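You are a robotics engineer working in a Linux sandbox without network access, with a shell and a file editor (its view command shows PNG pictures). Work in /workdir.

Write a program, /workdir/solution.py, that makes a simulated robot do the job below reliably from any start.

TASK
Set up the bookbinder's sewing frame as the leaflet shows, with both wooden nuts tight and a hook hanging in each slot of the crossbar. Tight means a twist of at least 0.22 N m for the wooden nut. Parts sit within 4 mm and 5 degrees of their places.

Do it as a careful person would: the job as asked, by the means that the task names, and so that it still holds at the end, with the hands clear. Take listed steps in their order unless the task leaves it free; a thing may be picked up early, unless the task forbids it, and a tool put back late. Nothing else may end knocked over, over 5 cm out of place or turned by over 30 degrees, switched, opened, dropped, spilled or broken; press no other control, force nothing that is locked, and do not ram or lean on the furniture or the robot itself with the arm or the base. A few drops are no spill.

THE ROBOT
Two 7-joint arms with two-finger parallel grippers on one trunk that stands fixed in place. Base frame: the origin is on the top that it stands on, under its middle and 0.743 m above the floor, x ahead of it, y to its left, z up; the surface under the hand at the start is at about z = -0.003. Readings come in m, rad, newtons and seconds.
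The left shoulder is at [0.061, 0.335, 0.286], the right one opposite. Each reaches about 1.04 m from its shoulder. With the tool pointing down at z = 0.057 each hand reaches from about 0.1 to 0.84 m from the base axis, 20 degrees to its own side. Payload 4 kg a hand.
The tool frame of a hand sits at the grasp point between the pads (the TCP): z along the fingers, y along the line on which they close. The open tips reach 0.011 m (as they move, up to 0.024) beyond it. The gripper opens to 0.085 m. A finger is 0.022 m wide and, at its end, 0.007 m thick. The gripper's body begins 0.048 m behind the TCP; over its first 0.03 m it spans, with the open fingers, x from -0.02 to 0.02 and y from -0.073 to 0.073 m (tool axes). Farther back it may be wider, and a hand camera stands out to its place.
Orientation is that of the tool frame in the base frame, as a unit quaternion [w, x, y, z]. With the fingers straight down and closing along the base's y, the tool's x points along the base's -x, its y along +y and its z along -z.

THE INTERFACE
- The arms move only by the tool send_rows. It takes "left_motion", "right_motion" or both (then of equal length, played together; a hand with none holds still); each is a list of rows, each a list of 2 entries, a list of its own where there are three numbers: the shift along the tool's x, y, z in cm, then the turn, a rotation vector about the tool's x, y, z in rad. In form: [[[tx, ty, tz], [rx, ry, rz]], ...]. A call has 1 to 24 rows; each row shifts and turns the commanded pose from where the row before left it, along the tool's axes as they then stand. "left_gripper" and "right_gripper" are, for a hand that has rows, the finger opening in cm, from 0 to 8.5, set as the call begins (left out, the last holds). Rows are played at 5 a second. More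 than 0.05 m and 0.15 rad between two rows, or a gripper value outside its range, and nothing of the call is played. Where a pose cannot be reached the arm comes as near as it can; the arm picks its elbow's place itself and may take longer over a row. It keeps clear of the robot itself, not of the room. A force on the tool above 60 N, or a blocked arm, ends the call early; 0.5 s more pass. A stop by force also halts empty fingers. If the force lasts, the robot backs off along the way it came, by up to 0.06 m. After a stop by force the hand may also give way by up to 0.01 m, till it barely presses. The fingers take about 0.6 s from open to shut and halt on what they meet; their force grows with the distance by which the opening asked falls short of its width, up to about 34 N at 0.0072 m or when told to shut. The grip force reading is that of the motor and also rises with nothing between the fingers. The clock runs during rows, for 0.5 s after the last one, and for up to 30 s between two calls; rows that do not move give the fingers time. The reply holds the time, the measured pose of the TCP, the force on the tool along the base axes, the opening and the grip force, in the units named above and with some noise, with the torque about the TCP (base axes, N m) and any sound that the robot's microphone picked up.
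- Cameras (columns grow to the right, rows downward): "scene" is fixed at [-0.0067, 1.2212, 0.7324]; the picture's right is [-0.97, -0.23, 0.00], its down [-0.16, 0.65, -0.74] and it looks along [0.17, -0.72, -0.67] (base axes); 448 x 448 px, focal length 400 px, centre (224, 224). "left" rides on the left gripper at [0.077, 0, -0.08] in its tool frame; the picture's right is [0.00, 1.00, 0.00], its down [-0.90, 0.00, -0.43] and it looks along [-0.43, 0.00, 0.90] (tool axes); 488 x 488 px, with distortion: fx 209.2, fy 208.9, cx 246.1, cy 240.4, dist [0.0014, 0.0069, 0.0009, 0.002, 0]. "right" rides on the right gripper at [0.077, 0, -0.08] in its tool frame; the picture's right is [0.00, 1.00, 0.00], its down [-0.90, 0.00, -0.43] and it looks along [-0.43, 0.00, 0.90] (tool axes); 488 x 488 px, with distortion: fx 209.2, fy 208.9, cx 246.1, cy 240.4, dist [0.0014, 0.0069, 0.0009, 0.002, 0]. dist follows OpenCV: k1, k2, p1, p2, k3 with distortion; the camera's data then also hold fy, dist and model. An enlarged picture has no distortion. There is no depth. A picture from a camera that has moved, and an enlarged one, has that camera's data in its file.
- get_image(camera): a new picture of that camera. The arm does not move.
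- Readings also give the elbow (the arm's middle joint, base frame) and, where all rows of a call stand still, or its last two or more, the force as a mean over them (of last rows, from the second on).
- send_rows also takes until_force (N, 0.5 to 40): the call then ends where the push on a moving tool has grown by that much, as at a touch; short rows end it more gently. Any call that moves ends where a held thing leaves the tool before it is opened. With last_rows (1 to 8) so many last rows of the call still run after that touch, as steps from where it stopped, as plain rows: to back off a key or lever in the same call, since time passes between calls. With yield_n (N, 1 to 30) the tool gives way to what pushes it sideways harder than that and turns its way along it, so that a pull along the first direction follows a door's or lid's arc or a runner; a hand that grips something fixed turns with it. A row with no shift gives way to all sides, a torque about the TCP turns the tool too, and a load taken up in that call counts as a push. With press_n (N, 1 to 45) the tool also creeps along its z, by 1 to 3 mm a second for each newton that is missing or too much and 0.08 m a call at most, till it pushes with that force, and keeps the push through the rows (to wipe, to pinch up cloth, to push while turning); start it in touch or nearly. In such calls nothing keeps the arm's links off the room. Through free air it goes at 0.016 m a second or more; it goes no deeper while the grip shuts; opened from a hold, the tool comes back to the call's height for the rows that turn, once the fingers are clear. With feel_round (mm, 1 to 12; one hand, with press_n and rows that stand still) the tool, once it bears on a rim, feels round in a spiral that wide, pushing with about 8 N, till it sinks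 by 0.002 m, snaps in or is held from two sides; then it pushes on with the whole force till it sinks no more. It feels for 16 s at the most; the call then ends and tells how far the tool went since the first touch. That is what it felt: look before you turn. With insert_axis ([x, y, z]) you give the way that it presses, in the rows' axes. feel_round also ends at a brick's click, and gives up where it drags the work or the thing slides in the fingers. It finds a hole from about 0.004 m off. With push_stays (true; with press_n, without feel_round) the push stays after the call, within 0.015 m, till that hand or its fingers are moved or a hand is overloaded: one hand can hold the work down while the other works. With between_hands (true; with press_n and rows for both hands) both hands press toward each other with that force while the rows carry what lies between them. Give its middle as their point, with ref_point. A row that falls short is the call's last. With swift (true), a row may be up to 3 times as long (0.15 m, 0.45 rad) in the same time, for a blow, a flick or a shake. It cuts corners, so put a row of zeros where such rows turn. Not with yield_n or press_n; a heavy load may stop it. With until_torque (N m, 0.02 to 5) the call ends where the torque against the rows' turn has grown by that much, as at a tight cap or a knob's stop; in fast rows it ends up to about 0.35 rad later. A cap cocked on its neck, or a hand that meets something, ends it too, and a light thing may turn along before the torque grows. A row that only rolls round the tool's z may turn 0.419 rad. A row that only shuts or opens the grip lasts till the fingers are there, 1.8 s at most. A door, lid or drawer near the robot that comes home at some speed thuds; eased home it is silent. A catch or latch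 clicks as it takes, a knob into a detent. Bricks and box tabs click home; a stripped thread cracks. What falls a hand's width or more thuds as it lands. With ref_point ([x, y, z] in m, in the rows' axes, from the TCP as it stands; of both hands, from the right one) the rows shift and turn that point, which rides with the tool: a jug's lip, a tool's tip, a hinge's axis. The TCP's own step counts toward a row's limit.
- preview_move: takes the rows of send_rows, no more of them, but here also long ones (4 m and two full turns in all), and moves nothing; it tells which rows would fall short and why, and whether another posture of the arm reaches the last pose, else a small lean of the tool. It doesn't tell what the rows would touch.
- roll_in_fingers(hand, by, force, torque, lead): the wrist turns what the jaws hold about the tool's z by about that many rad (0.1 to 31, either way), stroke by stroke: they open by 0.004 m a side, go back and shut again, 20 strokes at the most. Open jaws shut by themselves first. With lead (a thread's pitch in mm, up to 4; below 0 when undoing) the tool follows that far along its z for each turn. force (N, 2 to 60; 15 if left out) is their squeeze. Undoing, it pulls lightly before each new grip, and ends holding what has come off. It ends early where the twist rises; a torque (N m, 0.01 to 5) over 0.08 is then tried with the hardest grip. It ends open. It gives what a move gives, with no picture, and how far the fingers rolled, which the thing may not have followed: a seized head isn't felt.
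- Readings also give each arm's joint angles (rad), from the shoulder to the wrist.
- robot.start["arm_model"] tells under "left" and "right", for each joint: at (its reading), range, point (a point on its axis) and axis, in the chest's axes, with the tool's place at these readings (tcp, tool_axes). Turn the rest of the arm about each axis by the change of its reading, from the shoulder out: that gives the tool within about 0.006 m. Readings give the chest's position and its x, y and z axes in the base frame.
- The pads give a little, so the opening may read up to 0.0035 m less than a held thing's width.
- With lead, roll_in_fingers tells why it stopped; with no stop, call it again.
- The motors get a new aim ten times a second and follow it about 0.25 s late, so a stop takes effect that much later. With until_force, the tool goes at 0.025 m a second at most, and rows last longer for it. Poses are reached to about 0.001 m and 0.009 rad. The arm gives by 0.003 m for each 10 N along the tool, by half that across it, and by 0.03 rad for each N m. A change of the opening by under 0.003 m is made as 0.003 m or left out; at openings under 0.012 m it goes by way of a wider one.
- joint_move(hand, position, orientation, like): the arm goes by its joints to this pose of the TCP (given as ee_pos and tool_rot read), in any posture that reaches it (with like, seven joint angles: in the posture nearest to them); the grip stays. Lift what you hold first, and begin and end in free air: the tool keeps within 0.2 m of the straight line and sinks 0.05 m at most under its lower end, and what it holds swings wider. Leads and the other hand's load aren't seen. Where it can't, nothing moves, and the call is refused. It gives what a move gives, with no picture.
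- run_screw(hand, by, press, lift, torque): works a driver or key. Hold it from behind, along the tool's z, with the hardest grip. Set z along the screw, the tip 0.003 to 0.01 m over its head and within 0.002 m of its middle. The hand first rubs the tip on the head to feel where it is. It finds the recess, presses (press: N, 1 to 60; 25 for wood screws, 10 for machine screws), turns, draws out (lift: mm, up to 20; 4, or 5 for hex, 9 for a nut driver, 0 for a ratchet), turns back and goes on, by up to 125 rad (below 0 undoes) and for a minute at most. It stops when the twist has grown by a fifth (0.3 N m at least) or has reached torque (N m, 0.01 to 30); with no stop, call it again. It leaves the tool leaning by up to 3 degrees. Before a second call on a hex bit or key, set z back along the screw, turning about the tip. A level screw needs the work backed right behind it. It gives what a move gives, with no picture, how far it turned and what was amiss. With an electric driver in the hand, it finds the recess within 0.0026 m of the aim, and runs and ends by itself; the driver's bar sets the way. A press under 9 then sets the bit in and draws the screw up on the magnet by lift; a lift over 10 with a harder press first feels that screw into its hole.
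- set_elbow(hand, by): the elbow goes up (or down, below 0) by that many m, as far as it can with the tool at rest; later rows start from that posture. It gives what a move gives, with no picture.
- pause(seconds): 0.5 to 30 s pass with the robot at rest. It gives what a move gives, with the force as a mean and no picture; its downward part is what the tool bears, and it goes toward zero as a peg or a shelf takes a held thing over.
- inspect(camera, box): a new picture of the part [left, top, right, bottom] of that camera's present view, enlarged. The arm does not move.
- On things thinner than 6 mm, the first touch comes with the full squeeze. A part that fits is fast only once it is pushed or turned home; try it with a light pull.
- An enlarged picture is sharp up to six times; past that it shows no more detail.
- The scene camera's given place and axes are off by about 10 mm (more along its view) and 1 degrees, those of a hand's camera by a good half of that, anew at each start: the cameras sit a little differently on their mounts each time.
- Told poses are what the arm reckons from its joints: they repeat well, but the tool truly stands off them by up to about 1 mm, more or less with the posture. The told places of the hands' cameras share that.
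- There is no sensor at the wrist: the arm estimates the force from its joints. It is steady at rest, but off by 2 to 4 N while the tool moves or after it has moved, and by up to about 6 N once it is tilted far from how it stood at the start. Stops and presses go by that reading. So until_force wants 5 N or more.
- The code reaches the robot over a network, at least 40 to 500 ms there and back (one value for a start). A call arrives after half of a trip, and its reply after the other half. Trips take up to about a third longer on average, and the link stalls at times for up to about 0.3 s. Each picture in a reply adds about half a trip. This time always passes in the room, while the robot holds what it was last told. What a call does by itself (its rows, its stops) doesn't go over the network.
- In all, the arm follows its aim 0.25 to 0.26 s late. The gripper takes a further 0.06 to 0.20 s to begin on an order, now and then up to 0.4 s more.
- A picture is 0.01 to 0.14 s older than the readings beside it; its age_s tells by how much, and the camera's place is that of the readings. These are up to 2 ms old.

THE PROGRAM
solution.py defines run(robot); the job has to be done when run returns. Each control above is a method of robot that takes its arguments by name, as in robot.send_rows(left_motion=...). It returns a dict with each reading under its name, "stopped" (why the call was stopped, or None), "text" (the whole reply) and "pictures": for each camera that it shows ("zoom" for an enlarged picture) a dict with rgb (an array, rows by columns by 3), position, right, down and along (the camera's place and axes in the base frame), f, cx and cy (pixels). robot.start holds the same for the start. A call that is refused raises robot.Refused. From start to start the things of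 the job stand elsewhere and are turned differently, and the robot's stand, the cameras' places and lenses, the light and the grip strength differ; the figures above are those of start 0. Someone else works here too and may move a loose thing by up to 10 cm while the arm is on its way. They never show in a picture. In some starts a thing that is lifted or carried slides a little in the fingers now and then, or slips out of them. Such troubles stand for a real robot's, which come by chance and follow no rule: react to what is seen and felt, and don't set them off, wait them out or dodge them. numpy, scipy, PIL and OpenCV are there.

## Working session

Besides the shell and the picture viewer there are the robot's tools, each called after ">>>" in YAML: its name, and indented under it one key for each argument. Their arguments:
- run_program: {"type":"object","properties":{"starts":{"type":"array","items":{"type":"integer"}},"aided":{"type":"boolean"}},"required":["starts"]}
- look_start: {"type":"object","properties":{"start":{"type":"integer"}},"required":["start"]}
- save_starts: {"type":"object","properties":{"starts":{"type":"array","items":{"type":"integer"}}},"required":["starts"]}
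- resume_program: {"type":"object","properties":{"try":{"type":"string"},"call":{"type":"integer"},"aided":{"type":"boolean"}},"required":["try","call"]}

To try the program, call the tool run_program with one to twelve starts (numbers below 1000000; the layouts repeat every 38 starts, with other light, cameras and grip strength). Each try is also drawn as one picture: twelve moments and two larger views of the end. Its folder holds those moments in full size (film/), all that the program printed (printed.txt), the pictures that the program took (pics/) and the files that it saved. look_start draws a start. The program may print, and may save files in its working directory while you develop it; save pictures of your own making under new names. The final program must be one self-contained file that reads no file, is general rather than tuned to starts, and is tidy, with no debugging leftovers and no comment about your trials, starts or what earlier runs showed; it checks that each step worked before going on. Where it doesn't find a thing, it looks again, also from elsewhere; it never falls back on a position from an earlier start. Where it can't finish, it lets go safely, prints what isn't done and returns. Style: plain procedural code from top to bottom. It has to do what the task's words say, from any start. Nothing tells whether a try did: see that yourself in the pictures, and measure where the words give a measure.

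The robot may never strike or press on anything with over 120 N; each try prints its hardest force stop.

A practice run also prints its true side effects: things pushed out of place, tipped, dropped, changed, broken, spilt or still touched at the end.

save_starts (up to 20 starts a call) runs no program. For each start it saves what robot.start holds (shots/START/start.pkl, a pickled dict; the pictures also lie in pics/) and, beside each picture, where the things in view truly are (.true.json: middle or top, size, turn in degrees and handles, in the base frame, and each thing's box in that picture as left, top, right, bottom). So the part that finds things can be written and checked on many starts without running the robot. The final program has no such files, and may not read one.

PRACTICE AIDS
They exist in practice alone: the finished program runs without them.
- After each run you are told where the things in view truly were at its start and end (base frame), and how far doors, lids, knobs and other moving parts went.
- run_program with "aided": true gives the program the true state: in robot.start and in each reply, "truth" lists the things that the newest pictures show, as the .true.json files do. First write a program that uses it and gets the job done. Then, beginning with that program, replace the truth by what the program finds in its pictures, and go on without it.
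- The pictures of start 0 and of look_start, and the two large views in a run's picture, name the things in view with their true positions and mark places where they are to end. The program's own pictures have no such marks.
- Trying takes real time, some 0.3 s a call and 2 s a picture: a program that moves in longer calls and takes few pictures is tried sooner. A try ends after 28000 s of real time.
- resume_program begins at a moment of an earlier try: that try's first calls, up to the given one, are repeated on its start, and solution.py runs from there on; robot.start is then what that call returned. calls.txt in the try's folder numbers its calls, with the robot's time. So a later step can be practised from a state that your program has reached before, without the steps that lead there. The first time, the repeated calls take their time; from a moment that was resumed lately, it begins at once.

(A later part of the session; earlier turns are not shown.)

```bash
cd /workdir && cat src/b_see.py
```

```text
# ---------------------------------------------------------------- pictures

def new_picture(hand, data):
    told = shift(*data["position"])
    told[:3, :3] = Rotation.from_matrix(np.column_stack([data["right"], data["down"], data["along"]])).as_matrix()
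    log = np.log(np.asarray(data["rgb"], np.float32) + 12)
    picture = SimpleNamespace(
        hand=hand, told=told, pose=told @ job.mount[hand], log=log, grey=log.mean(2), size=log.shape[0],
        focal=np.array([data["f"], data.get("fy", data["f"])]), centre=np.array([data["cx"], data["cy"]]) - 0.5,
        distortion=data.get("dist", [0] * 5), tool=tool_now(hand), opening=opening_now(hand))
    mask_fingers(picture)
    return picture


def mask_fingers(picture):
    """Marks the pixels that look past the whole hand, and those that look past its palm."""
    pixels = (np.arange(picture.size // 4) * 4 + 1.5)
    rays = unit(np.c_[(grid(pixels, pixels)[:, ::-1] - picture.centre) / picture.focal, np.ones(len(pixels) ** 2)])
    balls = moved(inv(picture.pose) @ picture.tool, finger_balls(picture.opening))
    hit = norm(np.cross(rays[:, None], balls[:, :3]), axis=-1) < balls[:, 3] + 0.002
    masks = [np.uint8(~hidden).reshape(len(pixels), -1) for hidden in (hit.any(1), hit[:, -1])]
    picture.free, picture.past_palm = (np.pad(cv2.resize(mask, (picture.size,) * 2)[3:-3, 3:-3], 3) for mask in masks)


def snap(hand):
    return new_picture(hand, job.robot.get_image(camera=hand)["pictures"][hand])


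def look(hand, balls):
    """A picture and an enlargement of each of these balls (x, y, z, radius), taken once the arm has settled."""
    job.reading = job.robot.pause(seconds=0.5)
    pictures = [snap(hand)]
    for ball in balls:
        wide = pictures[0]
        half = np.clip(wide.focal[0] * ball[3] / max(apply(inv(wide.pose), ball[None, :3])[0, 2], 0.02), wide.size / 12, wide.size / 3)
        middle = np.clip(project(wide, ball[:3]), half, wide.size - half)
        reply = job.robot.inspect(camera=hand, box=np.r_[middle - half, middle + half].round().astype(int).tolist())
        pictures.append(new_picture(hand, reply["pictures"]["zoom"]))
    return pictures


def project(picture, points):
    local = (points - picture.pose[:3, 3]) @ picture.pose[:3, :3]
    x, y = np.moveaxis(local[..., :2] / np.maximum(local[..., 2:], 1e-3), -1, 0)
    k1, k2, p1, p2, k3 = picture.distortion
    r = np.minimum(x * x + y * y, 4)
    gain = 1 + r * (k1 + r * (k2 + r * k3))
    bent = np.stack([x * gain + 2 * p1 * x * y + p2 * (r + 2 * x * x), y * gain + 2 * p2 * x * y + p1 * (r + 2 * y * y)], -1)
    return np.clip(bent * picture.focal + picture.centre, -9999, 9999).astype(np.float32)


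def sample(image, pixels):
    """The image's values at pixels, of any shape; zero outside it."""
    flat = pixels.reshape(-1, 2)
    padded = np.pad(flat, ((0, 512 - len(flat) % 512), (0, 0))).reshape(-1, 512, 2)
    values = cv2.remap(image, padded, None, cv2.INTER_LINEAR).reshape(-1, *image.shape[2:])
    return values[:len(flat)].reshape(pixels.shape[:-1] + image.shape[2:])


def plane(xs, ys, z):
    return np.stack(np.broadcast_arrays(xs[:, None], ys, z), -1)


def texture(picture, points):
    """The fine detail that the picture shows at a 2-D array of points, and where it shows them."""
    pixels = project(picture, points)
    grey = cv2.GaussianBlur(cv2.remap(picture.grey, pixels, None, cv2.INTER_LINEAR, borderMode=cv2.BORDER_REPLICATE), (0, 0), 0.7)
    free = cv2.erode(sample(picture.free, pixels), np.ones((7, 7)))
    return np.clip(128 + 350 * (grey - cv2.GaussianBlur(grey, (0, 0), 5)), 0, 255).astype(np.uint8), free


def calibrate(hand, pictures):
    """Finds how the camera sits on the hand: rays to the same feature from two pictures have to meet."""
    middle, span = np.mean([picture.told[:2, 3] for picture in pictures], 0), np.arange(-0.7, 0.7, 0.002)
    sift = cv2.SIFT_create(1200, contrastThreshold=0.02, enable_precise_upscale=True)
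    features = []
    for picture in pictures:
        keys, looks = sift.detectAndCompute(*texture(picture, plane(middle[0] + span, middle[1] + span, 0.0)))
        if len(keys) > 10:
            spots = np.array([[*(middle + span[0] + 0.002 * np.array(key.pt[::-1])), 0] for key in keys])
            features.append((picture.told, spots, unit(apply(inv(picture.pose), spots)), looks))
    pairs = []
    for i, (pose_a, spots_a, rays_a, looks_a) in enumerate(features):
        for pose_b, spots_b, rays_b, looks_b in features[:i]:
            if norm(pose_a[:3, 3] - pose_b[:3, 3]) > 0.03:
                pairs += [(pose_a, pose_b, rays_a[best.queryIdx], rays_b[best.trainIdx])
                          for best, second in cv2.BFMatcher().knnMatch(looks_a, looks_b, k=2)
                          if best.distance < 0.75 * second.distance
                          and norm(spots_a[best.queryIdx] - spots_b[best.trainIdx]) < 0.08]
    if len(pairs) < 60:
        raise Trouble(f"the {hand} camera sees too little to be calibrated")
    poses_a, poses_b, rays_a, rays_b = map(np.array, zip(*pairs))

    def misses(step, tolerance):
        a, b = poses_a @ motion(step), poses_b @ motion(step)
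        base = unit(b[:, :3, 3] - a[:, :3, 3])
        ray_a, ray_b = np.einsum("nij,nj->ni", a[:, :3, :3], rays_a), np.einsum("nij,nj->ni", b[:, :3, :3], rays_b)
        spread = np.hypot(norm(np.cross(base, ray_a), axis=1), norm(np.cross(base, ray_b), axis=1))
        return np.r_[(np.cross(ray_a, ray_b) * base).sum(1) / spread / tolerance, step / 0.02]

    step = np.zeros(6)
    for tolerance in (0.005, 0.001):
        step = least_squares(misses, step, args=(tolerance,), loss="cauchy", x_scale=0.01).x
    job.mount[hand] = motion(step)
    for picture in pictures:
        picture.pose = picture.told @ job.mount[hand]
        mask_fingers(picture)


# ---------------------------------------------------------------- the map of the table

def stereo(first, second, focal=200, half=300):
    """The points that two pictures agree on."""
    base = second.pose[:3, 3] - first.pose[:3, 3]
    across = unit(base)
    down = unit(across * across[2] - [0, 0, 1])
    span = np.arange(-half, half) / focal
    rays = down + span[:, None, None] * np.cross(down, across) + span[:, None] * across
    (left, left_free), (right, right_free) = (texture(p, p.pose[:3, 3] + rays) for p in (first, second))
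    most = 16 * int(focal * norm(base) / 0.15 / 16 + 1)
    matcher = cv2.StereoSGBM_create(0, most, 7, P1=400, P2=2500, disp12MaxDiff=1, uniquenessRatio=15,
                                    speckleWindowSize=150, speckleRange=1)
    disparity = matcher.compute(*(np.pad(np.where(free, image, 128), ((0, 0), (most, 0)), constant_values=128)
                                  for image, free in ((left, left_free), (right, right_free))))[:, most:] / 16
    rows, columns = np.indices(disparity.shape)
    partners = np.dstack([columns - disparity, rows]).astype(np.float32)
    a, b = left - np.float32(128), sample(right, partners) - np.float32(128)
    likeness = cv2.blur(a * b, (9, 9)) / np.sqrt(cv2.blur(a * a, (9, 9)) * cv2.blur(b * b, (9, 9)) + 1)
    good = (disparity > 3) & (left_free > 0) & (sample(right_free, partners) > 0) & (likeness > 0.6)
    return first.pose[:3, 3] + rays[good] * (focal * norm(base) / disparity[good, None])


def add_to_map(picture):
    """Pairs a picture with its nearest forerunners and notes the voxels that they show."""
    apart = [norm(picture.pose[:2, 3] - other.pose[:2, 3]) for other in job.pictures]
    arms = np.vstack([arm_balls(hand, joints_now(hand), WIDE_OPEN, load_balls(hand)) for hand in SIDE] + [TRUNK_BALLS])
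    depth = np.full((picture.size // 4,) * 2, 9, np.float32)
    for k in [k for k in np.argsort(apart) if 0.06 < apart[k] < 0.24][:3]:
        points = stereo(picture, job.pictures[k])
        column, row = (project(picture, points) / 4).astype(int).T
        np.minimum.at(depth, (row, column), norm(points - picture.pose[:3, 3], axis=1))
        voxels = np.unique(np.round(points / VOXEL).astype(np.int16), axis=0)
        on_robot = (norm(voxels[:, None] * VOXEL - arms[:, :3], axis=-1) < arms[:, 3] + 0.035).any(1)
        job.votes.append(voxels[~on_robot])
    picture.depth = cv2.erode(depth % 9, np.ones((2, 2)))
    job.pictures.append(picture)


def rebuild_map():
    """A voxel counts if two pairs saw it and few pictures saw through it; the room ends where the table does."""
    voxels, votes = np.unique(np.vstack(job.votes), axis=0, return_counts=True)
    points, votes = voxels[votes > 1] * VOXEL, votes[votes > 1]
    seen_through = sum(sample(picture.depth, project(picture, points) / 4 - 0.5)
                       > norm(points - picture.pose[:3, 3], axis=1) + 0.04 for picture in job.pictures)
    points = points[seen_through < votes / 2]
    points = points[cKDTree(points).query(points, 8)[0][:, -1] < 0.025]
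    on_part = cKDTree(np.vstack(job.erased)).query(points)[0] < 0.036
    points = points[~on_part | (points[:, 2] < job.table + 0.012)]
    height = points[:, 2] - job.table
    job.cloud = points
    level = np.median(height[cKDTree(points[:, :2]).query(points[:, :2], 25)[1]], 1)
    job.obstacles = cKDTree(points[(height > 0.045) | (np.minimum(height, level) > 0.018)])
    job.ground = cKDTree(points[(np.abs(height) < 0.016) & (level < 0.018), :2])
    job.room = ConvexHull(np.vstack([job.known_free, job.ground.data])).equations


def first_look(hand):
    """Rolls and tilts the hand above where it starts, which calibrates its camera and begins the map."""
    azimuth, radius = polar(hand, job.aim[hand])
    radius, way = min(radius, 0.48), np.sign(-joints_now(hand)[6])
    views = [(0, roll * way, 0) for roll in (2.4, 1.2, 0, -1.2, -2.4)]
    views += [(-0.09, -2.1 * way, -0.45), (-0.06, -1.57 * way, -0.3), (-0.1, -1.0 * way, 0.45), (-0.12, -1.57 * way, 0)]
    pictures = []
    for nearer, roll, tilt in views:
        swing(hand, posture(hand, station(hand, azimuth, radius + nearer, SURVEY_HEIGHT, roll, tilt)))
        pictures.append(snap(hand))
    calibrate(hand, pictures)
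    for picture in pictures:
        add_to_map(picture)
    rebuild_map()


def sweep(hand, spot, reach):
    """Takes pictures from high above every free stretch of the table within reach of spot."""
    roll = np.copysign(1.57 - 0.6 * (job.surveys % 3), -joints_now(hand)[6])
    poses = np.array([station(hand, azimuth, radius, SURVEY_HEIGHT, roll)
                      for radius in (0.3, 0.44, 0.56) for azimuth in np.arange(-0.9, 1.7, 0.07 / radius)])
    while len(poses):
        eyes = apply(poses, np.array([[0.077, 0, -0.08]]))[:, 0, :2]
        fresh = cKDTree([(9, 9)] + [picture.pose[:2, 3] for picture in job.pictures]).query(eyes)[0] > 0.12
        wanted = fresh & (job.ground.query(eyes)[0] < 0.12) & (norm(eyes - spot, axis=1) < reach)
        wanted &= crowding(hand, posture(hand, poses), WIDE_OPEN, 0.09, both_arms=False) < 0.3
        if not wanted.any():
            break
        k = np.where(wanted, norm(poses[:, :3, 3] - job.aim[hand][:3, 3], axis=1), np.inf).argmin()
        park(OTHER[hand])
        if find_way(hand, poses[k]):
            travel(hand, poses[k])
            add_to_map(snap(hand))
            rebuild_map()
        poses = np.delete(poses, k, 0)


def survey(spot=(0, 0), reach=9.0):
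    """Maps the table within reach of spot anew; the first time, the cameras are calibrated too."""
    if job.surveys:
        job.votes, job.pictures = [np.round(job.cloud / VOXEL).astype(np.int16)] * 4, []
        job.erased = [np.zeros((0, 3))] + [part_balls(part)[:, :3] for part in job.parts]
    else:
        for hand in SIDE:
            slide(hand, shift(z=SURVEY_HEIGHT - job.aim[hand][2, 3]) @ job.aim[hand], 0.04)
        for hand in SIDE:
            first_look(hand)
    for hand in sorted(SIDE, key=lambda hand: norm(job.aim[hand][:2, 3] - spot)) if job.surveys else SIDE:
        sweep(hand, spot, reach)
    job.surveys += 1


def begin(robot):
    job.robot, job.reading = robot, robot.start
    job.aim = {hand: tool_now(hand) for hand in SIDE}
    job.mount = {hand: np.eye(4) for hand in SIDE}
    job.held = {hand: None for hand in SIDE}
    job.parts, job.pictures, job.votes, job.erased = [], [], [], [np.zeros((0, 3))]
    job.table, job.scale, job.surveys, job.troubles = 0.0, 1.0, 0, 0
    job.bed, job.seats, job.doubts, job.lost_at = None, [], [], None
    job.parked = {hand: False for hand in SIDE}
    around = turn("z", np.arange(8) * np.pi / 4)[:, :2, 0]
    job.known_free = np.vstack([job.aim[hand][:2, 3] + 0.15 * around for hand in SIDE]
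                               + [SHOULDER[hand][:2] + [-0.15, 0] + 0.3 * around for hand in SIDE])
```

```bash
cd /workdir && cat src/c_parts.py src/d_find.py
```

```text
# ---------------------------------------------------------------- the parts' shapes, at their nominal size

def line(start, end, radius=0.0):
    """Edge points (position, direction, radius); with a radius, the edge is one flank of a rod."""
    start, way = np.array(start, float), np.subtract(end, start)
    count = int(np.clip(norm(way) / 0.003, 3, 8) + norm(way) / 0.02)
    spots = start + way * np.linspace(0.12, 0.88, count)[:, None]
    return np.c_[spots, np.tile([*unit(way), radius], (count, 1))]


def rod(radius, bottom, top):
    return np.vstack([line((0, 0, bottom), (0, 0, top), side * radius) for side in (1, -1)])


def ring(radius, z, x=0.0, count=24):
    axes = turn("z", np.arange(count) * 2 * np.pi / count)
    return np.c_[radius * axes[:, :3, 0] + [x, 0, z], axes[:, :3, 1], np.zeros(count)]


def oblong(half_x, half_y, z, x=0.0, y=0.0):
    corners = [(x + i * half_x, y + j * half_y, z) for i, j in ((1, 1), (-1, 1), (-1, -1), (1, -1))]
    return np.vstack([line(corners[k - 1], corners[k]) for k in range(4)])


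def bow(radius, z, wire):
    """Both flanks of the lower half of a wire ring in the x-z plane."""
    axes = turn("y", np.linspace(0.2, np.pi - 0.2, 9))
    return np.vstack([np.c_[radius * axes[:, :3, 0] + [0, 0, z], axes[:, :3, 2], np.full(9, side * wire)]
                      for side in (1, -1)])


POST_X, SLOT_X = (-0.135, 0.135), (-0.063, 0.0, 0.063)
PITCH = 0.002
BED_HEIGHT, TENON, SHOULDER_HEIGHT, UPRIGHT_HEIGHT, BAR_HEIGHT, STAND_HEIGHT = 0.034, 0.026, 0.177, 0.213, 0.02, 0.076

# Origins: the middle of the bed's slot, on its top; the underside of a hook's knob; else the middle of the underside.
EDGES = {
    "bed": np.vstack([oblong(0.1695, 0.0945, -0.0015, y=-0.049), oblong(0.104, 0.0037, -0.001)]
                     + [oblong(0.0102, 0.0102, -0.0012, x) for x in POST_X]),
    "upright": np.vstack([rod(0.012, 0.04, 0.164), rod(0.007, 0.178, 0.2), ring(0.017, TENON), ring(0.017, 0.034),
                          ring(0.016, 0.17), ring(0.016, SHOULDER_HEIGHT), ring(0.007, SHOULDER_HEIGHT, count=12),
                          ring(0.004, UPRIGHT_HEIGHT, count=12)]),
    "tenon": np.vstack([oblong(0.0097, 0.0097, 0)]
                       + [line((x, y, 0), (x, y, 0.02)) for x, y in grid([-0.0097, 0.0097], [-0.0097, 0.0097])]),
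    "crossbar": np.vstack([oblong(0.16, 0.017, BAR_HEIGHT - 0.0015)] + [ring(0.0078, BAR_HEIGHT, x) for x in POST_X]
                          + [oblong(0.012, 0.003, BAR_HEIGHT - 0.0012, x) for x in SLOT_X]
                          + [oblong(0.0132, 0.0042, BAR_HEIGHT, x) for x in SLOT_X]),
    "nut": np.vstack([ring(0.0072, 0), ring(0.0198, 0.0008), rod(0.0198, 0, 0.018), ring(0.0198, 0.0172),
                      ring(0.018, 0.0185), ring(0.0156, 0.0222)]),
    "hook": np.vstack([ring(0.01, 0), ring(0.01, 0.016), rod(0.01, 0, 0.016)]),
    "rail": np.vstack([line((-0.035, y, 0), (0.035, y, 0)) for y in (-0.017, 0.017)]),
    "wire": np.vstack([rod(0.00175, -0.032, -0.002), bow(0.0078, -0.0425, 0.00175)]),
}
# Solid pieces on a part's z axis: bottom, top, half length, half width (0 for a round piece).
SOLIDS = {
    "bed": [],
    "upright": [(0, TENON, 0.0097, 0.0097), (TENON, 0.034, 0.017, 0), (0.034, 0.17, 0.012, 0),
                (0.17, SHOULDER_HEIGHT, 0.016, 0), (SHOULDER_HEIGHT, 0.21, 0.007, 0), (0.21, UPRIGHT_HEIGHT, 0.004, 0)],
    "crossbar": [(0, BAR_HEIGHT - 0.0015, 0.16, 0.017)],
    "nut": [(0, 0.0175, 0.0198, 0), (0.0175, 0.0222, 0.0156, 0)],
    "hook": [(0, 0.016, 0.01, 0)],
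}
BALLS = {
    "bed": np.zeros((0, 4)),
    "upright": np.array([[0, 0, z, 0.016] for z in np.linspace(0.016, 0.176, 9)] + [[0, 0, 0.204, 0.009]]),
    "crossbar": np.array([[x, 0, 0.01, 0.018] for x in np.linspace(-0.145, 0.145, 15)]),
    "nut": np.array([[0, 0, 0.01, 0.02]]),
    "hook": np.array([[0, 0, z, 0.011] for z in (0.007, -0.018, -0.042)]),
}


def sized(pose):
    """A pose that is given at the nominal size, at the size of this kit."""
    return pose * [1, 1, 1, 0] + shift(*np.moveaxis(pose[..., :3, 3] * job.scale, -1, 0)) * [0, 0, 0, 1]


def stands(pose):
    return pose[2, 2] > 0.7


def new_part(kind, pose):
    return SimpleNamespace(kind=kind, pose=pose, home=pose, in_hand=None, width=None, seat=None, tight=False)


def part_balls(part):
    return moved(part.pose, BALLS[part.kind] * job.scale)


def hides(part, eye, points, slack):
    """Which of points the part, grown by slack, hides from eye."""
    start = apply(inv(part.pose), points) / job.scale
    way = apply(inv(part.pose), eye[None]) / job.scale - start + 1e-9
    hidden = np.zeros(len(points), bool)
    for bottom, top, length, width in SOLIDS[part.kind]:
        box = np.array([[-length, -(width or length), bottom], [length, width or length, top]]) + [[-slack], [slack]]
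        shares = (box[:, None] - start) / way
        enter, leave = np.maximum(shares.min(0).max(-1), 0), np.minimum(shares.max(0).min(-1), 1)
        nearest = np.clip(-(start * way)[:, :2].sum(1) / (way[:, :2] ** 2).sum(1), enter, leave)
        hidden |= (enter < leave) & ((width > 0) | (norm((start + way * nearest[:, None])[:, :2], axis=1) < length + slack))
    return hidden


# ---------------------------------------------------------------- measuring a part

OFFSETS = np.linspace(-2, 2, 65)
SLOPE = cv2.getGaussianKernel(13, 2)[:, 0] * np.arange(-6, 7) / 0.8
FAINT = 0.01  # the squared step in log colour at which an edge counts half
STIFFNESS = 0.02
STARTS = 100


def outline(picture, pose, edges):
    """Where edges lie as seen from a picture: points, their directions, the ways across them and a pixel's size."""
    centres = apply(pose, edges[:, :3] * job.scale)
    along = edges[:, 3:6] @ np.swapaxes(pose[..., :3, :3], -1, -2)
    sight = centres - picture.pose[:3, 3]
    across = unit(np.cross(along, sight))
    pixel = np.abs(sight @ picture.pose[:3, 2])[..., None] / picture.focal[0]
    return centres + across * edges[:, 6:] * job.scale, along, across, pixel


def in_sight(picture, part, points):
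    pixels, in_gap = project(picture, points), np.abs(apply(inv(picture.tool), points)[:, 1]) < picture.opening / 2
    free = np.where(in_gap, sample(picture.past_palm, pixels), sample(picture.free, pixels)) > 0
    for other in job.parts + [part]:
        free &= ~hides(other, picture.pose[:3, 3], points, -0.0003 if other is part else 0.001)
    return free


def edge_profiles(part, pictures, edges, reach, axes):
    """The contrast along a line across each edge point, and how far each way of moving the part moves the point on it."""
    strengths, rates = [np.zeros((0, len(OFFSETS)))], [np.zeros((0, 8))]
    for picture in pictures:
        seen = in_sight(picture, part, outline(picture, part.pose, edges)[0])
        points, along, across, pixel = outline(picture, part.pose, edges[seen])
        width = np.maximum(reach, 2.5 * pixel)
        patch = (points[:, None, None] + (across * width)[:, None, None] * OFFSETS[:, None, None]
                 + (along * np.maximum(pixel, 0.0003))[:, None, None] * np.arange(-2, 3)[:, None])
        profiles = sample(picture.log, project(picture, patch)).mean(2)
        strengths.append((correlate1d(profiles, SLOPE, axis=1, mode="nearest") ** 2).sum(-1))
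        arms = points - part.pose[:3, 3]
        rates.append(np.c_[across @ axes[:3, :3], np.cross(points - axes[:3, 3], across) @ axes[:3, :3],
                           np.cross(arms, across) @ part.pose[:3, 2], (arms * across).sum(1)] / width)
    return np.vstack(strengths), np.vstack(rates)


def fit(part, pictures, leeway, reaches, names, axes=None):
    """Moves a part until its edges lie on those in the pictures; returns the share of them that is there.

    leeway holds how far it may be off: three shifts and three turns along axes (by default the base frame's, set
    at the part), a turn about its own axis, and its size. The edges with these names are sought within each of
    reaches in turn.
    """
    axes = shift(*part.pose[:3, 3]) if axes is None else axes
    edges, random, travelled = np.vstack([EDGES[name] for name in names]), np.random.default_rng(0), np.zeros(8)
    for reach in reaches:
        strength, rate = edge_profiles(part, pictures, edges, reach, axes)
        if len(rate) < 12:
            return 0.0
        rate, stiffness = rate * leeway, STIFFNESS * len(rate)
        crests = strength / (strength + FAINT) * (strength == maximum_filter1d(strength, 3))
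        steps = random.normal(size=(STARTS, 8)) * np.linspace(0, 1.5 * reach / reaches[0], STARTS)[:, None]
        for blur in np.geomspace(0.35, 0.12, 8):
            bell = np.exp(-0.5 * ((OFFSETS[:, None] - OFFSETS) / blur) ** 2)
            cells = np.arange(len(rate)), np.clip(np.round(16 * steps @ rate.T + 32), 0, 64).astype(int)
            weights, pulls = (crests @ bell)[cells], (crests * OFFSETS @ bell)[cells]
            normal = np.tensordot(weights, rate[:, :, None] * rate[:, None], 1) + np.eye(8) * stiffness * blur**2
            steps = np.linalg.solve(normal, (pulls @ rate - travelled * stiffness * blur**2)[..., None])[..., 0]
        step = steps[(weights.sum(1) - stiffness / 2 * ((travelled + steps) ** 2).sum(1)).argmax()]
        travelled += step
        part.pose = axes @ motion(step * leeway) @ inv(axes) @ part.pose @ turn("z", step[6] * leeway[6])
        job.scale *= 1 + step[7] * leeway[7]
    near = np.abs(OFFSETS - (rate @ step)[:, None]) < 0.3
    return float(((strength * near).max(1) > 0.4 * (strength.max(1) + 0.002)).mean())


# ---------------------------------------------------------------- finding a part

def overhead(points):
    """Log colours relative to the table at a level 2-D array of points, blended from the pictures above them."""
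    ground = np.c_[job.ground.data, np.full(job.ground.n, job.table)]
    total, weights = np.zeros(points.shape), 1e-9
    for picture in job.pictures:
        pixels = project(picture, ground[norm(ground[:, :2] - picture.pose[:2, 3], axis=1) < 0.45])
        table = sample(picture.log, pixels)[sample(picture.free, pixels) > 0]
        if len(table):
            pixels = project(picture, points)
            weight = (sample(picture.free, pixels) * unit(picture.pose[:3, 3] - points)[..., 2] ** 12)[..., None]
            total, weights = total + (sample(picture.log, pixels) - np.median(table, 0)) * weight, weights + weight
    return (total / weights).astype(np.float32)


def new_chart(height):
    """The table from above: its colours at this height, how high things rise, and where it is bare."""
    corner = job.ground.mins
    points = plane(*(np.arange(low, high, CELL) for low, high in zip(corner, job.ground.maxes)), job.table + height)
    colours, relief = overhead(points), np.full(points.shape[:2], -1, np.float32)
    cells = np.clip((job.cloud[:, :2] - corner) / CELL, 0, np.array(relief.shape) - 1).astype(int)
    np.maximum.at(relief, tuple(cells.T), job.cloud[:, 2] - job.table)
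    bare = ((job.ground.query(points[..., :2], distance_upper_bound=0.012)[0] < 1)
            & (np.ptp(cv2.blur(colours, (5, 5)), axis=-1) < 0.2) & (np.abs(colours[..., 1]) < 0.5))
    return SimpleNamespace(corner=corner, colours=colours, relief=cv2.dilate(relief, np.ones((13, 13))), bare=np.float32(bare))


def look_up(chart, image, spots, places):
    """What an image of the chart shows at places that are given relative to level poses."""
    points = apply(spots, np.pad(places * job.scale, ((0, 0), (0, 1))))[..., :2]
    return sample(image, np.float32((points - chart.corner) / CELL)[..., ::-1])


def circle(radius, count):
    return radius * turn("z", np.arange(count) * 2 * np.pi / count)[:, :2, 0]


# Weights of red, green and blue; places seen from above that are dark in that mix; places that are light.
MARKS = {
    "bed": ([0.4, 0.4, 0.2], grid([-0.135, -0.085, -0.04, 0, 0.04, 0.085, 0.135], [0]),
            np.vstack([grid([-0.135, -0.08, 0, 0.08, 0.135], [-0.02, 0.02]), grid([-0.156, -0.115, 0.115, 0.156], [0])])),
    "crossbar": ([0.4, 0.4, 0.2], grid(POST_X + SLOT_X, [0]),
                 np.vstack([grid(SLOT_X, [-0.01, 0.01]), grid([-0.1, -0.032, 0.032, 0.1], [0])])),
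    "nut": ([-0.6, 1.4, 0], np.vstack([[0, 0], circle(0.013, 8)]), circle(0.031, 16)),
    "hook": ([-0.5, -0.5, 1], np.vstack([[0, 0], circle(0.005, 4)]), circle(0.018, 10)),
}
BESIDE = grid([-0.035, 0, 0.035], [-0.035, 0.035])


def marked_spots(chart, kind):
    """Level poses on the table, scored by how well the part's dark and light marks show there."""
    mix, dark, light = MARKS[kind]
    image = chart.colours @ np.float32(mix)
    smooth = cv2.GaussianBlur(image, (0, 0), 5 if kind == "nut" else 2.5)
    pits = np.argwhere((smooth == cv2.erode(smooth, np.ones((5, 5)))) & (smooth < cv2.blur(image, (31, 31)) - 0.06))
    seeds = shift(*(chart.corner + CELL * (pits[:, None] + grid([-1, 0, 1], [-1, 0, 1])).reshape(-1, 2)).T, job.table)
    variants = turns(1 if kind in ("nut", "hook") else 520) @ shift(-dark[0, 0] * job.scale)
    scores = [np.sort(look_up(chart, image, seeds @ variant, light), 1)[:, len(light) // 8]
              - look_up(chart, image, seeds @ variant, dark).max(1) for variant in variants]
    return seeds @ variants[np.argmax(scores, 0)], np.max(scores, 0)


def places_as_high(chart, low, high):
    cells = 2 * np.argwhere((chart.relief[::2, ::2] > low) & (chart.relief[::2, ::2] < high))
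    return shift(*(chart.corner + CELL * cells).T, job.table)


def standing_spots(chart, kind):
    """Level poses on the table, scored for a standing upright: clear edges on both flanks of a plain body."""
    spots = places_as_high(chart, 0.03, 0.4)
    edges = np.array([[0, 0, z, 0, 0, 1, 0] for z in np.linspace(0.05, 0.155, 6)])
    total, count = np.zeros(len(spots)), np.zeros(len(spots))
    for picture in job.pictures:
        seen = (sample(picture.free, project(picture, apply(spots, edges[[0, -1], :3]))) > 0).all(1)
        centres, _, across, pixel = outline(picture, spots[seen], edges)
        offsets = 0.012 * job.scale * np.array([-1, -1, -0.3, 0.3, 1, 1]) + pixel * [-1.3, 1.3, 0, 0, -1.3, 1.3]
        colours = sample(picture.log, project(picture, centres[:, :, None] + across[:, :, None] * offsets[..., None]))
        left, right = (np.sort(norm(colours[:, :, k] - colours[:, :, k + 1], axis=-1), 1)[:, 1:4].mean(1) for k in (0, 4))
        mottle = norm(np.diff(colours[:, :, 2:4].mean(2), 2, axis=1), axis=-1).mean(1)
        total[seen] += np.sqrt(np.minimum(left, 0.3) * np.minimum(right, 0.3)) - 0.5 * mottle
        count += seen
    return spots, 3 * total / (count + 2)


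def lying_spots(chart, kind):
    """Level poses on the table, scored for a lying upright: edges along its body and its pin, and none beyond."""
    spots, variants = places_as_high(chart, 0.018, 0.05), turns(90)
    edge = np.minimum(norm(cv2.morphologyEx(chart.colours, cv2.MORPH_GRADIENT, np.ones((3, 3))), axis=-1), 0.4)
    flanks = np.vstack([grid(np.linspace(-0.055, 0.055, 5), [-0.012, 0.012]), grid([0.097], [-0.007, 0.007])])
    plain = np.vstack([grid([-0.04, 0, 0.04], [0]), grid([-0.125, 0.135], [-0.012, 0.012])])
    scores = [np.sort(look_up(chart, edge, spots @ variant, flanks), 1)[:, :6].mean(1)
              - np.median(look_up(chart, edge, spots @ variant, plain), 1) for variant in variants]
    return spots @ variants[np.argmax(scores, 0)], 2 * np.max(scores, 0)


def turns(count, span=2 * np.pi):
    return turn("z", np.arange(count) * span / count)


def new_rest(search, pose, top, tries=turns(1), edges=()):
    """A way to rest: how to search, the pose over a spot, the height, what the spot leaves open, more edges."""
    return SimpleNamespace(search=search, pose=pose, top=top, tries=tries, edges=edges)


LYING = turn("y", np.pi / 2)
RESTS = {
    "bed": [new_rest(marked_spots, shift(z=BED_HEIGHT), BED_HEIGHT, turns(2))],
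    "crossbar": [new_rest(marked_spots, shift(), BAR_HEIGHT)],
    "upright": [new_rest(standing_spots, shift(), UPRIGHT_HEIGHT),
                new_rest(lying_spots, shift(-0.1, 0, 0.0165) @ LYING, 0.02, shift(np.array([-0.012, 0, 0.012])))],
    "nut": [new_rest(marked_spots, shift(), 0.022)],
    "hook": [new_rest(marked_spots, shift(z=STAND_HEIGHT), STAND_HEIGHT + 0.013, turns(8, np.pi), ["rail"])],
}


COUNT = {"crossbar": 1, "upright": 2, "nut": 2, "hook": 3}


def peaks(poses, scores, count):
    chosen = []
    while len(chosen) < count and scores.max(initial=0) > 0:
        chosen.append((poses[scores.argmax()], scores.max()))
        scores = np.where(norm(poses[:, :2, 3] - chosen[-1][0][:2, 3], axis=1) < 0.025, 0, scores)
    return chosen


def best_fit(part, poses, *how):
    """Fits a part from each of these poses, keeps the best fit and returns its support."""
    results = []
    for part.pose in poses:
        results.append((fit(part, *how), part.pose))
    support, part.pose = max(results, key=lambda result: result[0])
    return support


def views_of(pose):
    """The map's nearest pictures that show this place."""
    pictures = [p for p in job.pictures if sample(p.free, project(p, pose[None, :3, 3]))[0]]
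    return sorted(pictures, key=lambda picture: norm(picture.pose[:2, 3] - pose[:2, 3]))[:8]


def candidates(kind, count):
    """What may be parts of this kind in the map's pictures, with a merit for each; best first."""
    found = []
    for rest in RESTS[kind]:
        chart = new_chart(rest.top * job.scale if rest.top < 0.1 else 0)
        spots, scores = rest.search(chart, kind)
        rise = look_up(chart, chart.relief, spots, np.zeros((1, 2)))[:, 0]
        likely = 1 + (np.abs(rise - rest.top * job.scale) < 0.025 + 0.12 * rest.top)
        if kind in ("nut", "upright"):
            likely = likely * (0.25 + 0.75 * look_up(chart, chart.bare, spots, BESIDE).mean(1))
        for spot, score in peaks(spots, scores * likely / 2, count):
            part = new_part(kind, spot @ sized(rest.pose))
            support = best_fit(part, spot @ sized(rest.tries @ rest.pose), views_of(part.pose),
                               [0.005, 0.005, 0.002, 0, 0, 0.1, 0, 0], (0.01, 0.006, 0.003), (kind, *rest.edges))
            found.append((support + min(score, 0.4), part))
    return sorted(found, key=lambda entry: -entry[0])


def find_bed():
    """Finds the bed, and with it the size of the kit and the height of the table."""
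    found = []
    for size in (0.93, 0.975, 1.025, 1.07):
        job.scale = size
        for _, bed in candidates("bed", 2):
            job.scale = size
            support = fit(bed, views_of(bed.pose), [0.005, 0.005, 0.005, 0, 0, 0.03, 0, 0.03], (0.008, 0.004, 0.003), ["bed"])
            found.append((support, job.scale, bed))
    support, job.scale, bed = max(found, key=lambda entry: entry[0], default=(0, 1.0, None))
    if support < 0.8:
        raise Trouble("the bed is not to be seen")
    job.bed, job.table = bed, bed.pose[2, 3] - BED_HEIGHT * job.scale
    rebuild_map()


def take_stock():
    """Finds the parts that are not known; each then is an obstacle by its own shape, no longer by the map."""
    for kind, count in COUNT.items():
        if len(parts_of(kind)) < count:
            ranked = [(merit - 0.25 * sum(norm(part.pose[:3, 3] - spot) < 0.015 for spot in job.doubts), part)
                      for merit, part in candidates(kind, count + 5)]
            for merit, part in sorted(ranked, key=lambda entry: -entry[0]):
                centres = part_balls(part)[:, :3]
                known = cKDTree(np.vstack([TRUNK_BALLS, *map(part_balls, job.parts)])[:, :3]).query(centres)[0].min() < 0.018
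                if merit > 0.75 and not known and len(parts_of(kind)) < count:
                    job.parts.append(part)
                    job.erased.append(centres)
            rebuild_map()


def parts_of(kind):
    return [part for part in job.parts if part.kind == kind]
```

```bash
cd /workdir && cat src/e_plan.py src/f_do.py
```

```text
# ---------------------------------------------------------------- planning a move

WIDTH = {"crossbar": 0.034, "nut": 0.04, "hook": 0.02}
ENTRY = {"upright": TENON, "crossbar": UPRIGHT_HEIGHT - SHOULDER_HEIGHT, "nut": 0.0155, "hook": 0.052}
SYMMETRY = {"upright": 4, "crossbar": 2, "nut": 12, "hook": 2}
BEST_TILT = {"upright": -0.45, "crossbar": 0.0, "nut": 0.0, "hook": 0.0}
TURN_STEP = 0.13


def tilt_of(tools):
    return np.arctan2(tools[..., 2, 0], -tools[..., 2, 2])


def grip_width(kind, pose):
    return job.scale * WIDTH.get(kind, 0.014 if stands(pose) else 0.024)


def tool_over(place, width, yaw, tilt):
    """The tool pose that holds something of this width with the finger tips just clear of the place under it."""
    height = 0.003 + PAD * np.cos(tilt) + 0.011 * np.abs(np.sin(tilt))
    return shift(*place[:2], place[2] + height) @ downward(yaw, tilt) @ shift(z=PAD - tip_length(width))


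def grasps(kind, pose):
    """Tool poses that take a part as it rests, and a cost for each."""
    axis = pose[:3, 0 if stands(pose) else 2]
    count = 24 if stands(pose) and kind in ("upright", "nut") else 2
    yaws, tilts = grid(np.arctan2(axis[1], axis[0]) + np.arange(count) * 2 * np.pi / count,
                       np.arange(-5, 6) * 0.15 if stands(pose) else np.arange(-6, 7) * 0.15).T
    if kind == "crossbar":
        places = [((x, 0, 0), 30 * abs(x)) for x in (0, -0.03, 0.03, -0.06, 0.06)]
    elif kind == "upright":
        places = [((0, 0, SHOULDER_HEIGHT if stands(pose) else 0.135), 0)]
    else:
        places = [((0, 0, 0 if stands(pose) else 0.008), 0)]
    tools, costs = [], []
    for place, cost in places:
        x, y, z = apply(pose, np.array([place]) * job.scale)[0]
        tools.append(tool_over((x, y, z if stands(pose) else job.table), grip_width(kind, pose), yaws, tilts))
        costs.append(cost + 0 * tilts)
    return np.vstack(tools), np.hstack(costs)


def reach_cost(hand, tools, width, part, rise=HOVER):
    """What it costs to come down on these tool poses with the fingers open."""
    joints = posture(hand, np.stack([tools, shift(z=rise) @ tools]))
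    cost = crowding(hand, joints, min(width + SPARE, WIDE_OPEN), 0.04, skip=[part], both_arms=False).sum(0)
    return np.where(np.abs(joints[0] - joints[1]).max(-1) < 1.0, cost, np.inf)


def place_cost(hand, tools, width, part):
    cost = np.full(tools.shape[:-2], np.inf)
    fair = np.abs(tilt_of(tools)) < 0.93
    cost[fair] = (reach_cost(hand, tools[fair], width, part, HOVER + ENTRY[part.kind])
                  + 3 * np.abs(tilt_of(tools[fair]) - BEST_TILT[part.kind]))
    return cost


def plan_move(part, pose, goals):
    """The cheapest way to take a part from pose to one of goals: its cost, the hand and the grasp."""
    picks, costs = grasps(part.kind, pose)
    width, options = grip_width(part.kind, pose), []
    for hand in SIDE:
        effort = 0.1 * np.minimum(norm(posture(hand, shift(z=HOVER) @ picks) - joints_now(hand), axis=-1), 3)
        total = costs + effort + reach_cost(hand, picks, width, part)
        fair = np.isfinite(total)
        total[fair] += place_cost(hand, goals[:, None] @ inv(pose) @ picks[fair], width, part).min(0)
        options.append((total.min(), hand, picks[total.argmin()]))
    return min(options, key=lambda option: option[0])


def goals_of(seat):
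    """The poses in which a part fills this seat."""
    return (np.eye(4) if seat.base is None else seat.base.pose) @ seat.pose @ turns(seat.symmetry)


def new_seat(kind, base, pose):
    return SimpleNamespace(kind=kind, base=base, pose=pose, symmetry=SYMMETRY[kind], entry=ENTRY[kind] * job.scale)


def plan_for(part, seat):
    """The cost of taking a part to a seat, from where it rests or as it is held."""
    for hand in SIDE:
        if job.held[hand] is part:
            return place_cost(hand, goals_of(seat) @ inv(part.in_hand), part.width, part).min()
    return plan_move(part, part.pose, goals_of(seat))[0]


def spare_seat(part, seat):
    """A free place on the table where the part can be set down to be gripped in a way that reaches the seat."""
    random = np.random.default_rng(job.troubles)
    spots = shift(*random.choice(job.ground.data, 1500).T) @ turn("z", random.uniform(0, 2 * np.pi, 1500))
    poses = spots @ shift(*-part.home[:2, 3]) @ part.home
    centres = apply(poses, BALLS[part.kind][:, :3] * job.scale)[..., :2]
    things = np.vstack([job.obstacles.data, TRUNK_BALLS[:, :3]] + [part_balls(other)[:, :3] for other in job.parts])
    free = ((cKDTree(things[:, :2]).query(centres)[0].min(1) > 0.07)
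            & (job.ground.query(centres[:, :, None] + circle(0.05, 6))[0].max((1, 2)) < 0.015))
    spares = [SimpleNamespace(kind=part.kind, base=None, pose=pose, symmetry=1, entry=0.0) for pose in poses[free][:60]]
    costs = [plan_for(part, spare) + plan_move(part, spare.pose, goals_of(seat))[0] for spare in spares]
    if np.isinf(min(costs, default=np.inf)):
        raise Trouble(f"no grasp takes the {part.kind} to its place")
    return spares[np.argmin(costs)]


def plan_turning(nut):
    """The hand and the tool poses, TURN_STEP apart, of a long and free stroke that tightens the nut."""
    place, width, options = goals_of(nut.seat)[0, :3, 3], grip_width("nut", nut.pose), []
    for hand in SIDE:
        for tilt in np.arange(-4, 5) * 0.15:
            yaws = np.arange(0, -12, -TURN_STEP)
            tools = tool_over(place, width, yaws, tilt + 0 * yaws)
            jumps = np.abs(np.diff(posture(hand, tools), axis=0)).max(-1) > 0.4
            costs = np.where(jumps, np.inf, reach_cost(hand, tools[:-1], width, nut))
            for count in (40, 32, 24, 16, 8):
                worst = np.lib.stride_tricks.sliding_window_view(costs, count).max(1)
                options.append((worst.min() + 3 * abs(tilt) + 60 / count, hand, tools[worst.argmin():][:count]))
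    cost, hand, stroke = min(options, key=lambda option: option[0])
    if np.isinf(cost):
        raise Trouble("no hand can turn the nut")
    return hand, stroke


# ---------------------------------------------------------------- looking closely

CLOSE_UPS = {"upright": [[0, 0, 0.185, 0.04], [0, 0, 0.02, 0.04]], "crossbar": [[0, 0, 0.02, 0.09]],
             "nut": [[0, 0, 0.012, 0.04]], "hook": [[0, 0, -0.015, 0.05]]}
CLOSE_REACHES = (0.008, 0.006, 0.004, 0.002, 0.001)
LEAST_SUPPORT = 0.5


def close_ups(part):
    return moved(part.pose, np.array(CLOSE_UPS[part.kind]) * job.scale)


def measure(part, poses, pictures, leeway, names, axes=None):
    """Fits a part to close pictures, an upright's tenon included; returns the support."""
    support = best_fit(part, poses, pictures, leeway, CLOSE_REACHES, names, axes)
    if part.kind == "upright" and not part.seat:
        place = part.pose[:3, 3]
        best_fit(part, part.pose @ turns(6, np.pi / 2), pictures, [0.0005, 0.0005, 0, 0, 0, 0, 0.15, 0], (0.003, 0.002, 0.001), ["tenon"])
        part.pose[:3, 3] = place
    return support


def measure_resting(hand, part):
    """Measures a part that rests on something; tells whether it is there."""
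    names = [part.kind] + ["rail"] * (part.kind == "hook")
    pictures, before = look(hand, close_ups(part)), part.pose
    leeway = [0.001, 0.001, 0.003, 0, 0, 0.02, 0, 0] if part.seat else [0.005, 0.005, 0.0005, 0, 0, 0.1, 0, 0]
    support = measure(part, [before], pictures, leeway, names)
    if support < LEAST_SUPPORT:
        part.pose = before
    return support >= LEAST_SUPPORT


def measure_held(hand, pictures):
    """Measures how the part sits in the fingers, where it may have slid and turned."""
    part, tool = job.held[hand], tool_now(hand)
    pads = tool @ shift(z=tip_length(opening_now(hand)) - PAD)
    poses = pads @ turn("y", 0.06 * np.array([0, -1, 1, -2, 2, -3, 3])) @ inv(pads) @ tool @ part.in_hand
    names = [part.kind] + ["wire"] * (part.kind == "hook")
    leeway = [0.004, 0.0005, 0.004, 0.004, 0.03, 0.004, 0.1 * (part.kind == "hook"), 0]
    if measure(part, poses, pictures, leeway, names, pads) < LEAST_SUPPORT:
        raise Trouble(f"the {part.kind} is not to be seen in the fingers")
    part.in_hand = inv(tool) @ part.pose


def measure_base(base, pictures):
    """Measures the bed or the seated crossbar; what is built on it goes along."""
    before = base.pose
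    if fit(base, pictures, [0.004, 0.004, 0, 0, 0, 0.02, 0, 0], CLOSE_REACHES, [base.kind]) < 0.7:
        base.pose = before
        raise Trouble(f"the {base.kind} is not where it was")
    for part in job.parts:
        if part.seat and part.seat.base is base:
            part.pose = base.pose @ inv(before) @ part.pose


def lose(part):
    """Forgets a part, so that it is sought anew around where it last was."""
    job.parts = [other for other in job.parts if other is not part]
    job.held = {hand: None if held is part else held for hand, held in job.held.items()}
    job.lost_at = part.pose[:2, 3]


# ---------------------------------------------------------------- handling the parts

SEARCH = np.array([[0, 0, 0], [0, 0, 1], [0, 0, -1], [0, 1, 0], [0, -1, 0], [1, 0, 0], [-1, 0, 0]])
YAW_STEP = {"upright": 0.04, "crossbar": 0.012, "nut": 0.0, "hook": 0.12}
PROUD = {"upright": 0.0, "crossbar": 0.0, "nut": 0.009, "hook": 0.0}  # how far a part stands over its seat when let go
TIGHT = 0.3  # N m


def pick_up(part, seat):
    """Goes over a part, measures it, grips it so that it can reach the seat, and lifts it; returns the hand."""
    measured = False
    for _ in range(4):
        cost, hand, grasp = plan_move(part, part.pose, goals_of(seat))
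        if np.isinf(cost):
            raise Trouble(f"no grasp takes the {part.kind} to its place")
        hover = shift(z=HOVER) @ grasp
        change = inv(job.aim[hand]) @ hover
        if measured and norm(change[:3, 3]) < 0.02 and norm(rotation_vector(change)) < 0.35:
            break
        park(OTHER[hand])
        travel(hand, hover)
        measured = measure_resting(hand, part)
        if not measured:
            job.doubts.append(part.pose[:3, 3])
            lose(part)
            raise Trouble(f"the {part.kind} is not where it was")
    else:
        raise Trouble(f"the {part.kind} keeps moving")
    width = grip_width(part.kind, part.pose)
    slide(hand, hover, **{hand + "_gripper": 100 * (width + SPARE)})
    if slide(hand, grasp, 0.005, until_force=7) and tool_now(hand)[2, 3] > grasp[2, 3] + 0.003:
        raise Trouble(f"the fingers met something on their way to the {part.kind}")
    expected = part.pose
    if not measure_resting(hand, part) or norm((part.pose - expected)[:3, 3]) > 0.004:
        raise Trouble(f"the {part.kind} is not between the fingers")
    set_grip(hand, 0)
    if not -0.005 < opening_now(hand) - width < 0.002:
        set_grip(hand, width + SPARE)
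        raise Trouble(f"the fingers missed the {part.kind}")
    job.held[hand], part.home, part.in_hand, part.width = part, expected, inv(grasp) @ expected, width
    if slide(hand, shift(z=HOVER + 0.02) @ grasp, 0.01):
        raise Trouble(f"lifting the {part.kind} was stopped: {job.reading['stopped']}")
    return hand


def lookout(hand, goal, entry):
    """The tool pose from which the held part's goal is measured; the crossbar would hide it from straight above."""
    part = job.held[hand]
    aside = np.array([-0.08, 0.08]) * (part.kind == "crossbar")
    tools = shift(z=entry + 0.05) @ goal @ shift(y=aside) @ inv(part.in_hand)
    return tools[crowding(hand, posture(hand, tools), part.width, 0.09, load_balls(hand), [part]).argmin()]


def lower(hand, goal, entry):
    """Lowers the held part toward goal, truing its line on the way; returns how far it stops above goal.

    Where it meets the rim, it is lifted again and tried a little to each side.
    """
    part, correction = job.held[hand], np.zeros(2)
    for height in entry + np.array([0.024, 0.016, 0.009, 0.004]):
        slide(hand, shift(*correction, height) @ goal @ inv(part.in_hand), 0.015)
        tip = apply(inv(goal) @ tool_now(hand) @ part.in_hand, np.array([[0, 0, -entry * (part.kind == "hook")]]))[0]
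        correction -= goal[:2, :2] @ tip[:2]
    for x, y, yaw in SEARCH * [0.0015, 0.0015, YAW_STEP[part.kind]]:
        tool = shift(*correction) @ goal @ shift(x, y) @ turn("z", yaw) @ inv(part.in_hand)
        slide(hand, shift(z=height) @ tool, 0.003)
        slide(hand, shift(z=-0.003) @ tool, 0.003, until_force=6.5)
        short = tool_now(hand)[2, 3] - tool[2, 3]
        if short < PROUD[part.kind] + 0.003:
            break
        height = min(short, entry) + 0.005
    return short


def put_down(hand, seat):
    """Carries the held part over its seat, measures both, lowers it home and lets go."""
    part = job.held[hand]
    for _ in range(5):
        tools = goals_of(seat) @ inv(part.in_hand)
        costs = place_cost(hand, tools, part.width, part) + 0.3 * norm(rotation_vector(inv(tools) @ job.aim[hand]), axis=1)
        if np.isinf(costs.min()):
            raise Trouble(f"the {part.kind} cannot reach its place as it is held")
        goal = goals_of(seat)[costs.argmin()]
        travel(hand, lookout(hand, goal, seat.entry))
        mouth = [[*goal[:2, 3], seat.base.pose[2, 3], 0.2 if part.kind == "crossbar" else 0.05]] if seat.base else []
        pictures = look(hand, np.vstack([close_ups(part), *mouth]))
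        measure_held(hand, pictures)
        if seat.base:
            measure_base(seat.base, pictures)
        goal = goals_of(seat)[costs.argmin()]
        if norm(rotation_vector(inv(goal) @ part.pose)) < 0.15:
            short = lower(hand, goal, seat.entry)
            if short < PROUD[part.kind] + 0.003:
                break
            slide(hand, shift(z=seat.entry + 0.025 - short) @ job.aim[hand], 0.01)
    else:
        raise Trouble(f"the {part.kind} does not go in")
    part.pose, part.seat = shift(z=PROUD[part.kind]) @ goal, seat if seat.base else None
    job.held[hand] = None
    set_grip(hand, part.width + SPARE)
    slide(hand, shift(z=HOVER) @ job.aim[hand], 0.015)
    set_grip(hand, WIDE_OPEN)
    if not measure_resting(hand, part):
        raise Trouble(f"the {part.kind} is not in its place")


def twist_at(hand, tool, opening):
    """Grips the nut, turns on to this pose and lets go; returns the twist that the fingers had held."""
    set_grip(hand, 0)
    follow(hand, [tool, tool])
    held = job.reading[hand + "_moment"][2]
    set_grip(hand, opening)
    return held - job.reading[hand + "_moment"][2]


def tighten(nut):
    """Turns a nut down stroke by stroke; where its twist has stopped a stroke, that twist is measured."""
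    hand, stroke = plan_turning(nut)
    park(OTHER[hand])
    travel(hand, shift(z=HOVER) @ stroke[0])
    if not measure_resting(hand, nut):
        raise Trouble("the nut is not on its pin")
    stroke = shift(*(nut.pose - goals_of(nut.seat)[0])[:2, 3]) @ stroke
    sinking = shift(z=-np.arange(len(stroke)) * TURN_STEP * PITCH / (2 * np.pi)) @ stroke
    opening = grip_width("nut", nut.pose) + SPARE
    set_grip(hand, opening)
    if slide(hand, stroke[0], 0.005, until_force=7):
        raise Trouble("the fingers met something on their way to the nut")
    for _ in range(int(60 / TURN_STEP / len(stroke)) + 2):
        set_grip(hand, 0)
        stopped = follow(hand, sinking[1:], until_torque=0.3)
        set_grip(hand, opening)
        job.aim[hand] = tool_now(hand)
        reached = norm(rotation_vector(inv(stroke) @ job.aim[hand]), axis=1).argmin()
        follow(hand, stroke[:reached + 1:2][::-1], swift=True)
        if stopped and any(twist_at(hand, tool, opening) > TIGHT for tool in stroke[1:4]):
            nut.tight = True
            break
    slide(hand, shift(z=HOVER) @ job.aim[hand], 0.015)
    set_grip(hand, WIDE_OPEN)
    nut.pose = goals_of(nut.seat)[0]
    measure_resting(hand, nut)
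    if not nut.tight:
        raise Trouble("the nut does not come tight")


# ---------------------------------------------------------------- the job

def open_seats():
    """The empty seats of the leaflet's next step."""
    bar = next(iter(parts_of("crossbar")), None)
    steps = [("upright", job.bed, shift(POST_X, 0, -TENON)), ("crossbar", job.bed, shift([0], 0, SHOULDER_HEIGHT - TENON)),
             ("nut", bar, shift(POST_X, 0, BAR_HEIGHT)), ("hook", bar, shift(SLOT_X, 0, BAR_HEIGHT))]
    for kind, base, poses in steps:
        taken = [part.seat.pose for part in parts_of(kind) if part.seat]
        seats = [new_seat(kind, base, pose) for pose in sized(poses) if all(norm(pose - other) > 0.02 for other in taken)]
        if seats:
            return seats
    return []


def next_step():
    """Does the next thing that the job needs; returns False if nothing is left."""
    if job.bed is None:
        survey()
        find_bed()
        take_stock()
        return True
    for nut in parts_of("nut"):
        if nut.seat and not nut.tight:
            tighten(nut)
            return True
    seats = open_seats()
    if not seats:
        return False
    loose = [part for part in parts_of(seats[0].kind) if not part.seat]
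    if len(loose) < len(seats):
        spot, job.lost_at = job.lost_at, None
        survey() if spot is None else survey(spot, 0.3)
        take_stock()
        if len(parts_of(seats[0].kind)) < COUNT[seats[0].kind]:
            raise Trouble(f"a {seats[0].kind} is not to be seen")
        return True
    hand = next((hand for hand in SIDE if job.held[hand]), None)
    cost, part, seat = min(((plan_for(part, seat), part, seat) for part in ([job.held[hand]] if hand else loose)
                            for seat in seats), key=lambda option: option[0])
    if np.isinf(cost):
        seat = spare_seat(part, seat)
    put_down(hand or pick_up(part, seat), seat)
    return True


def back_off():
    """After trouble: takes the hands up from the work."""
    for hand in SIDE:
        if not job.parked[hand]:
            slide(hand, shift(z=HOVER) @ job.aim[hand], 0.015)
        if job.held[hand] is None:
            set_grip(hand, WIDE_OPEN)


def run(robot):
    begin(robot)
    while job.troubles < 12:
        try:
            if not next_step():
                break
        except Trouble as trouble:
            print("Trouble:", trouble)
            job.troubles += 1
            back_off()
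    for hand in SIDE:
        park(hand)
```

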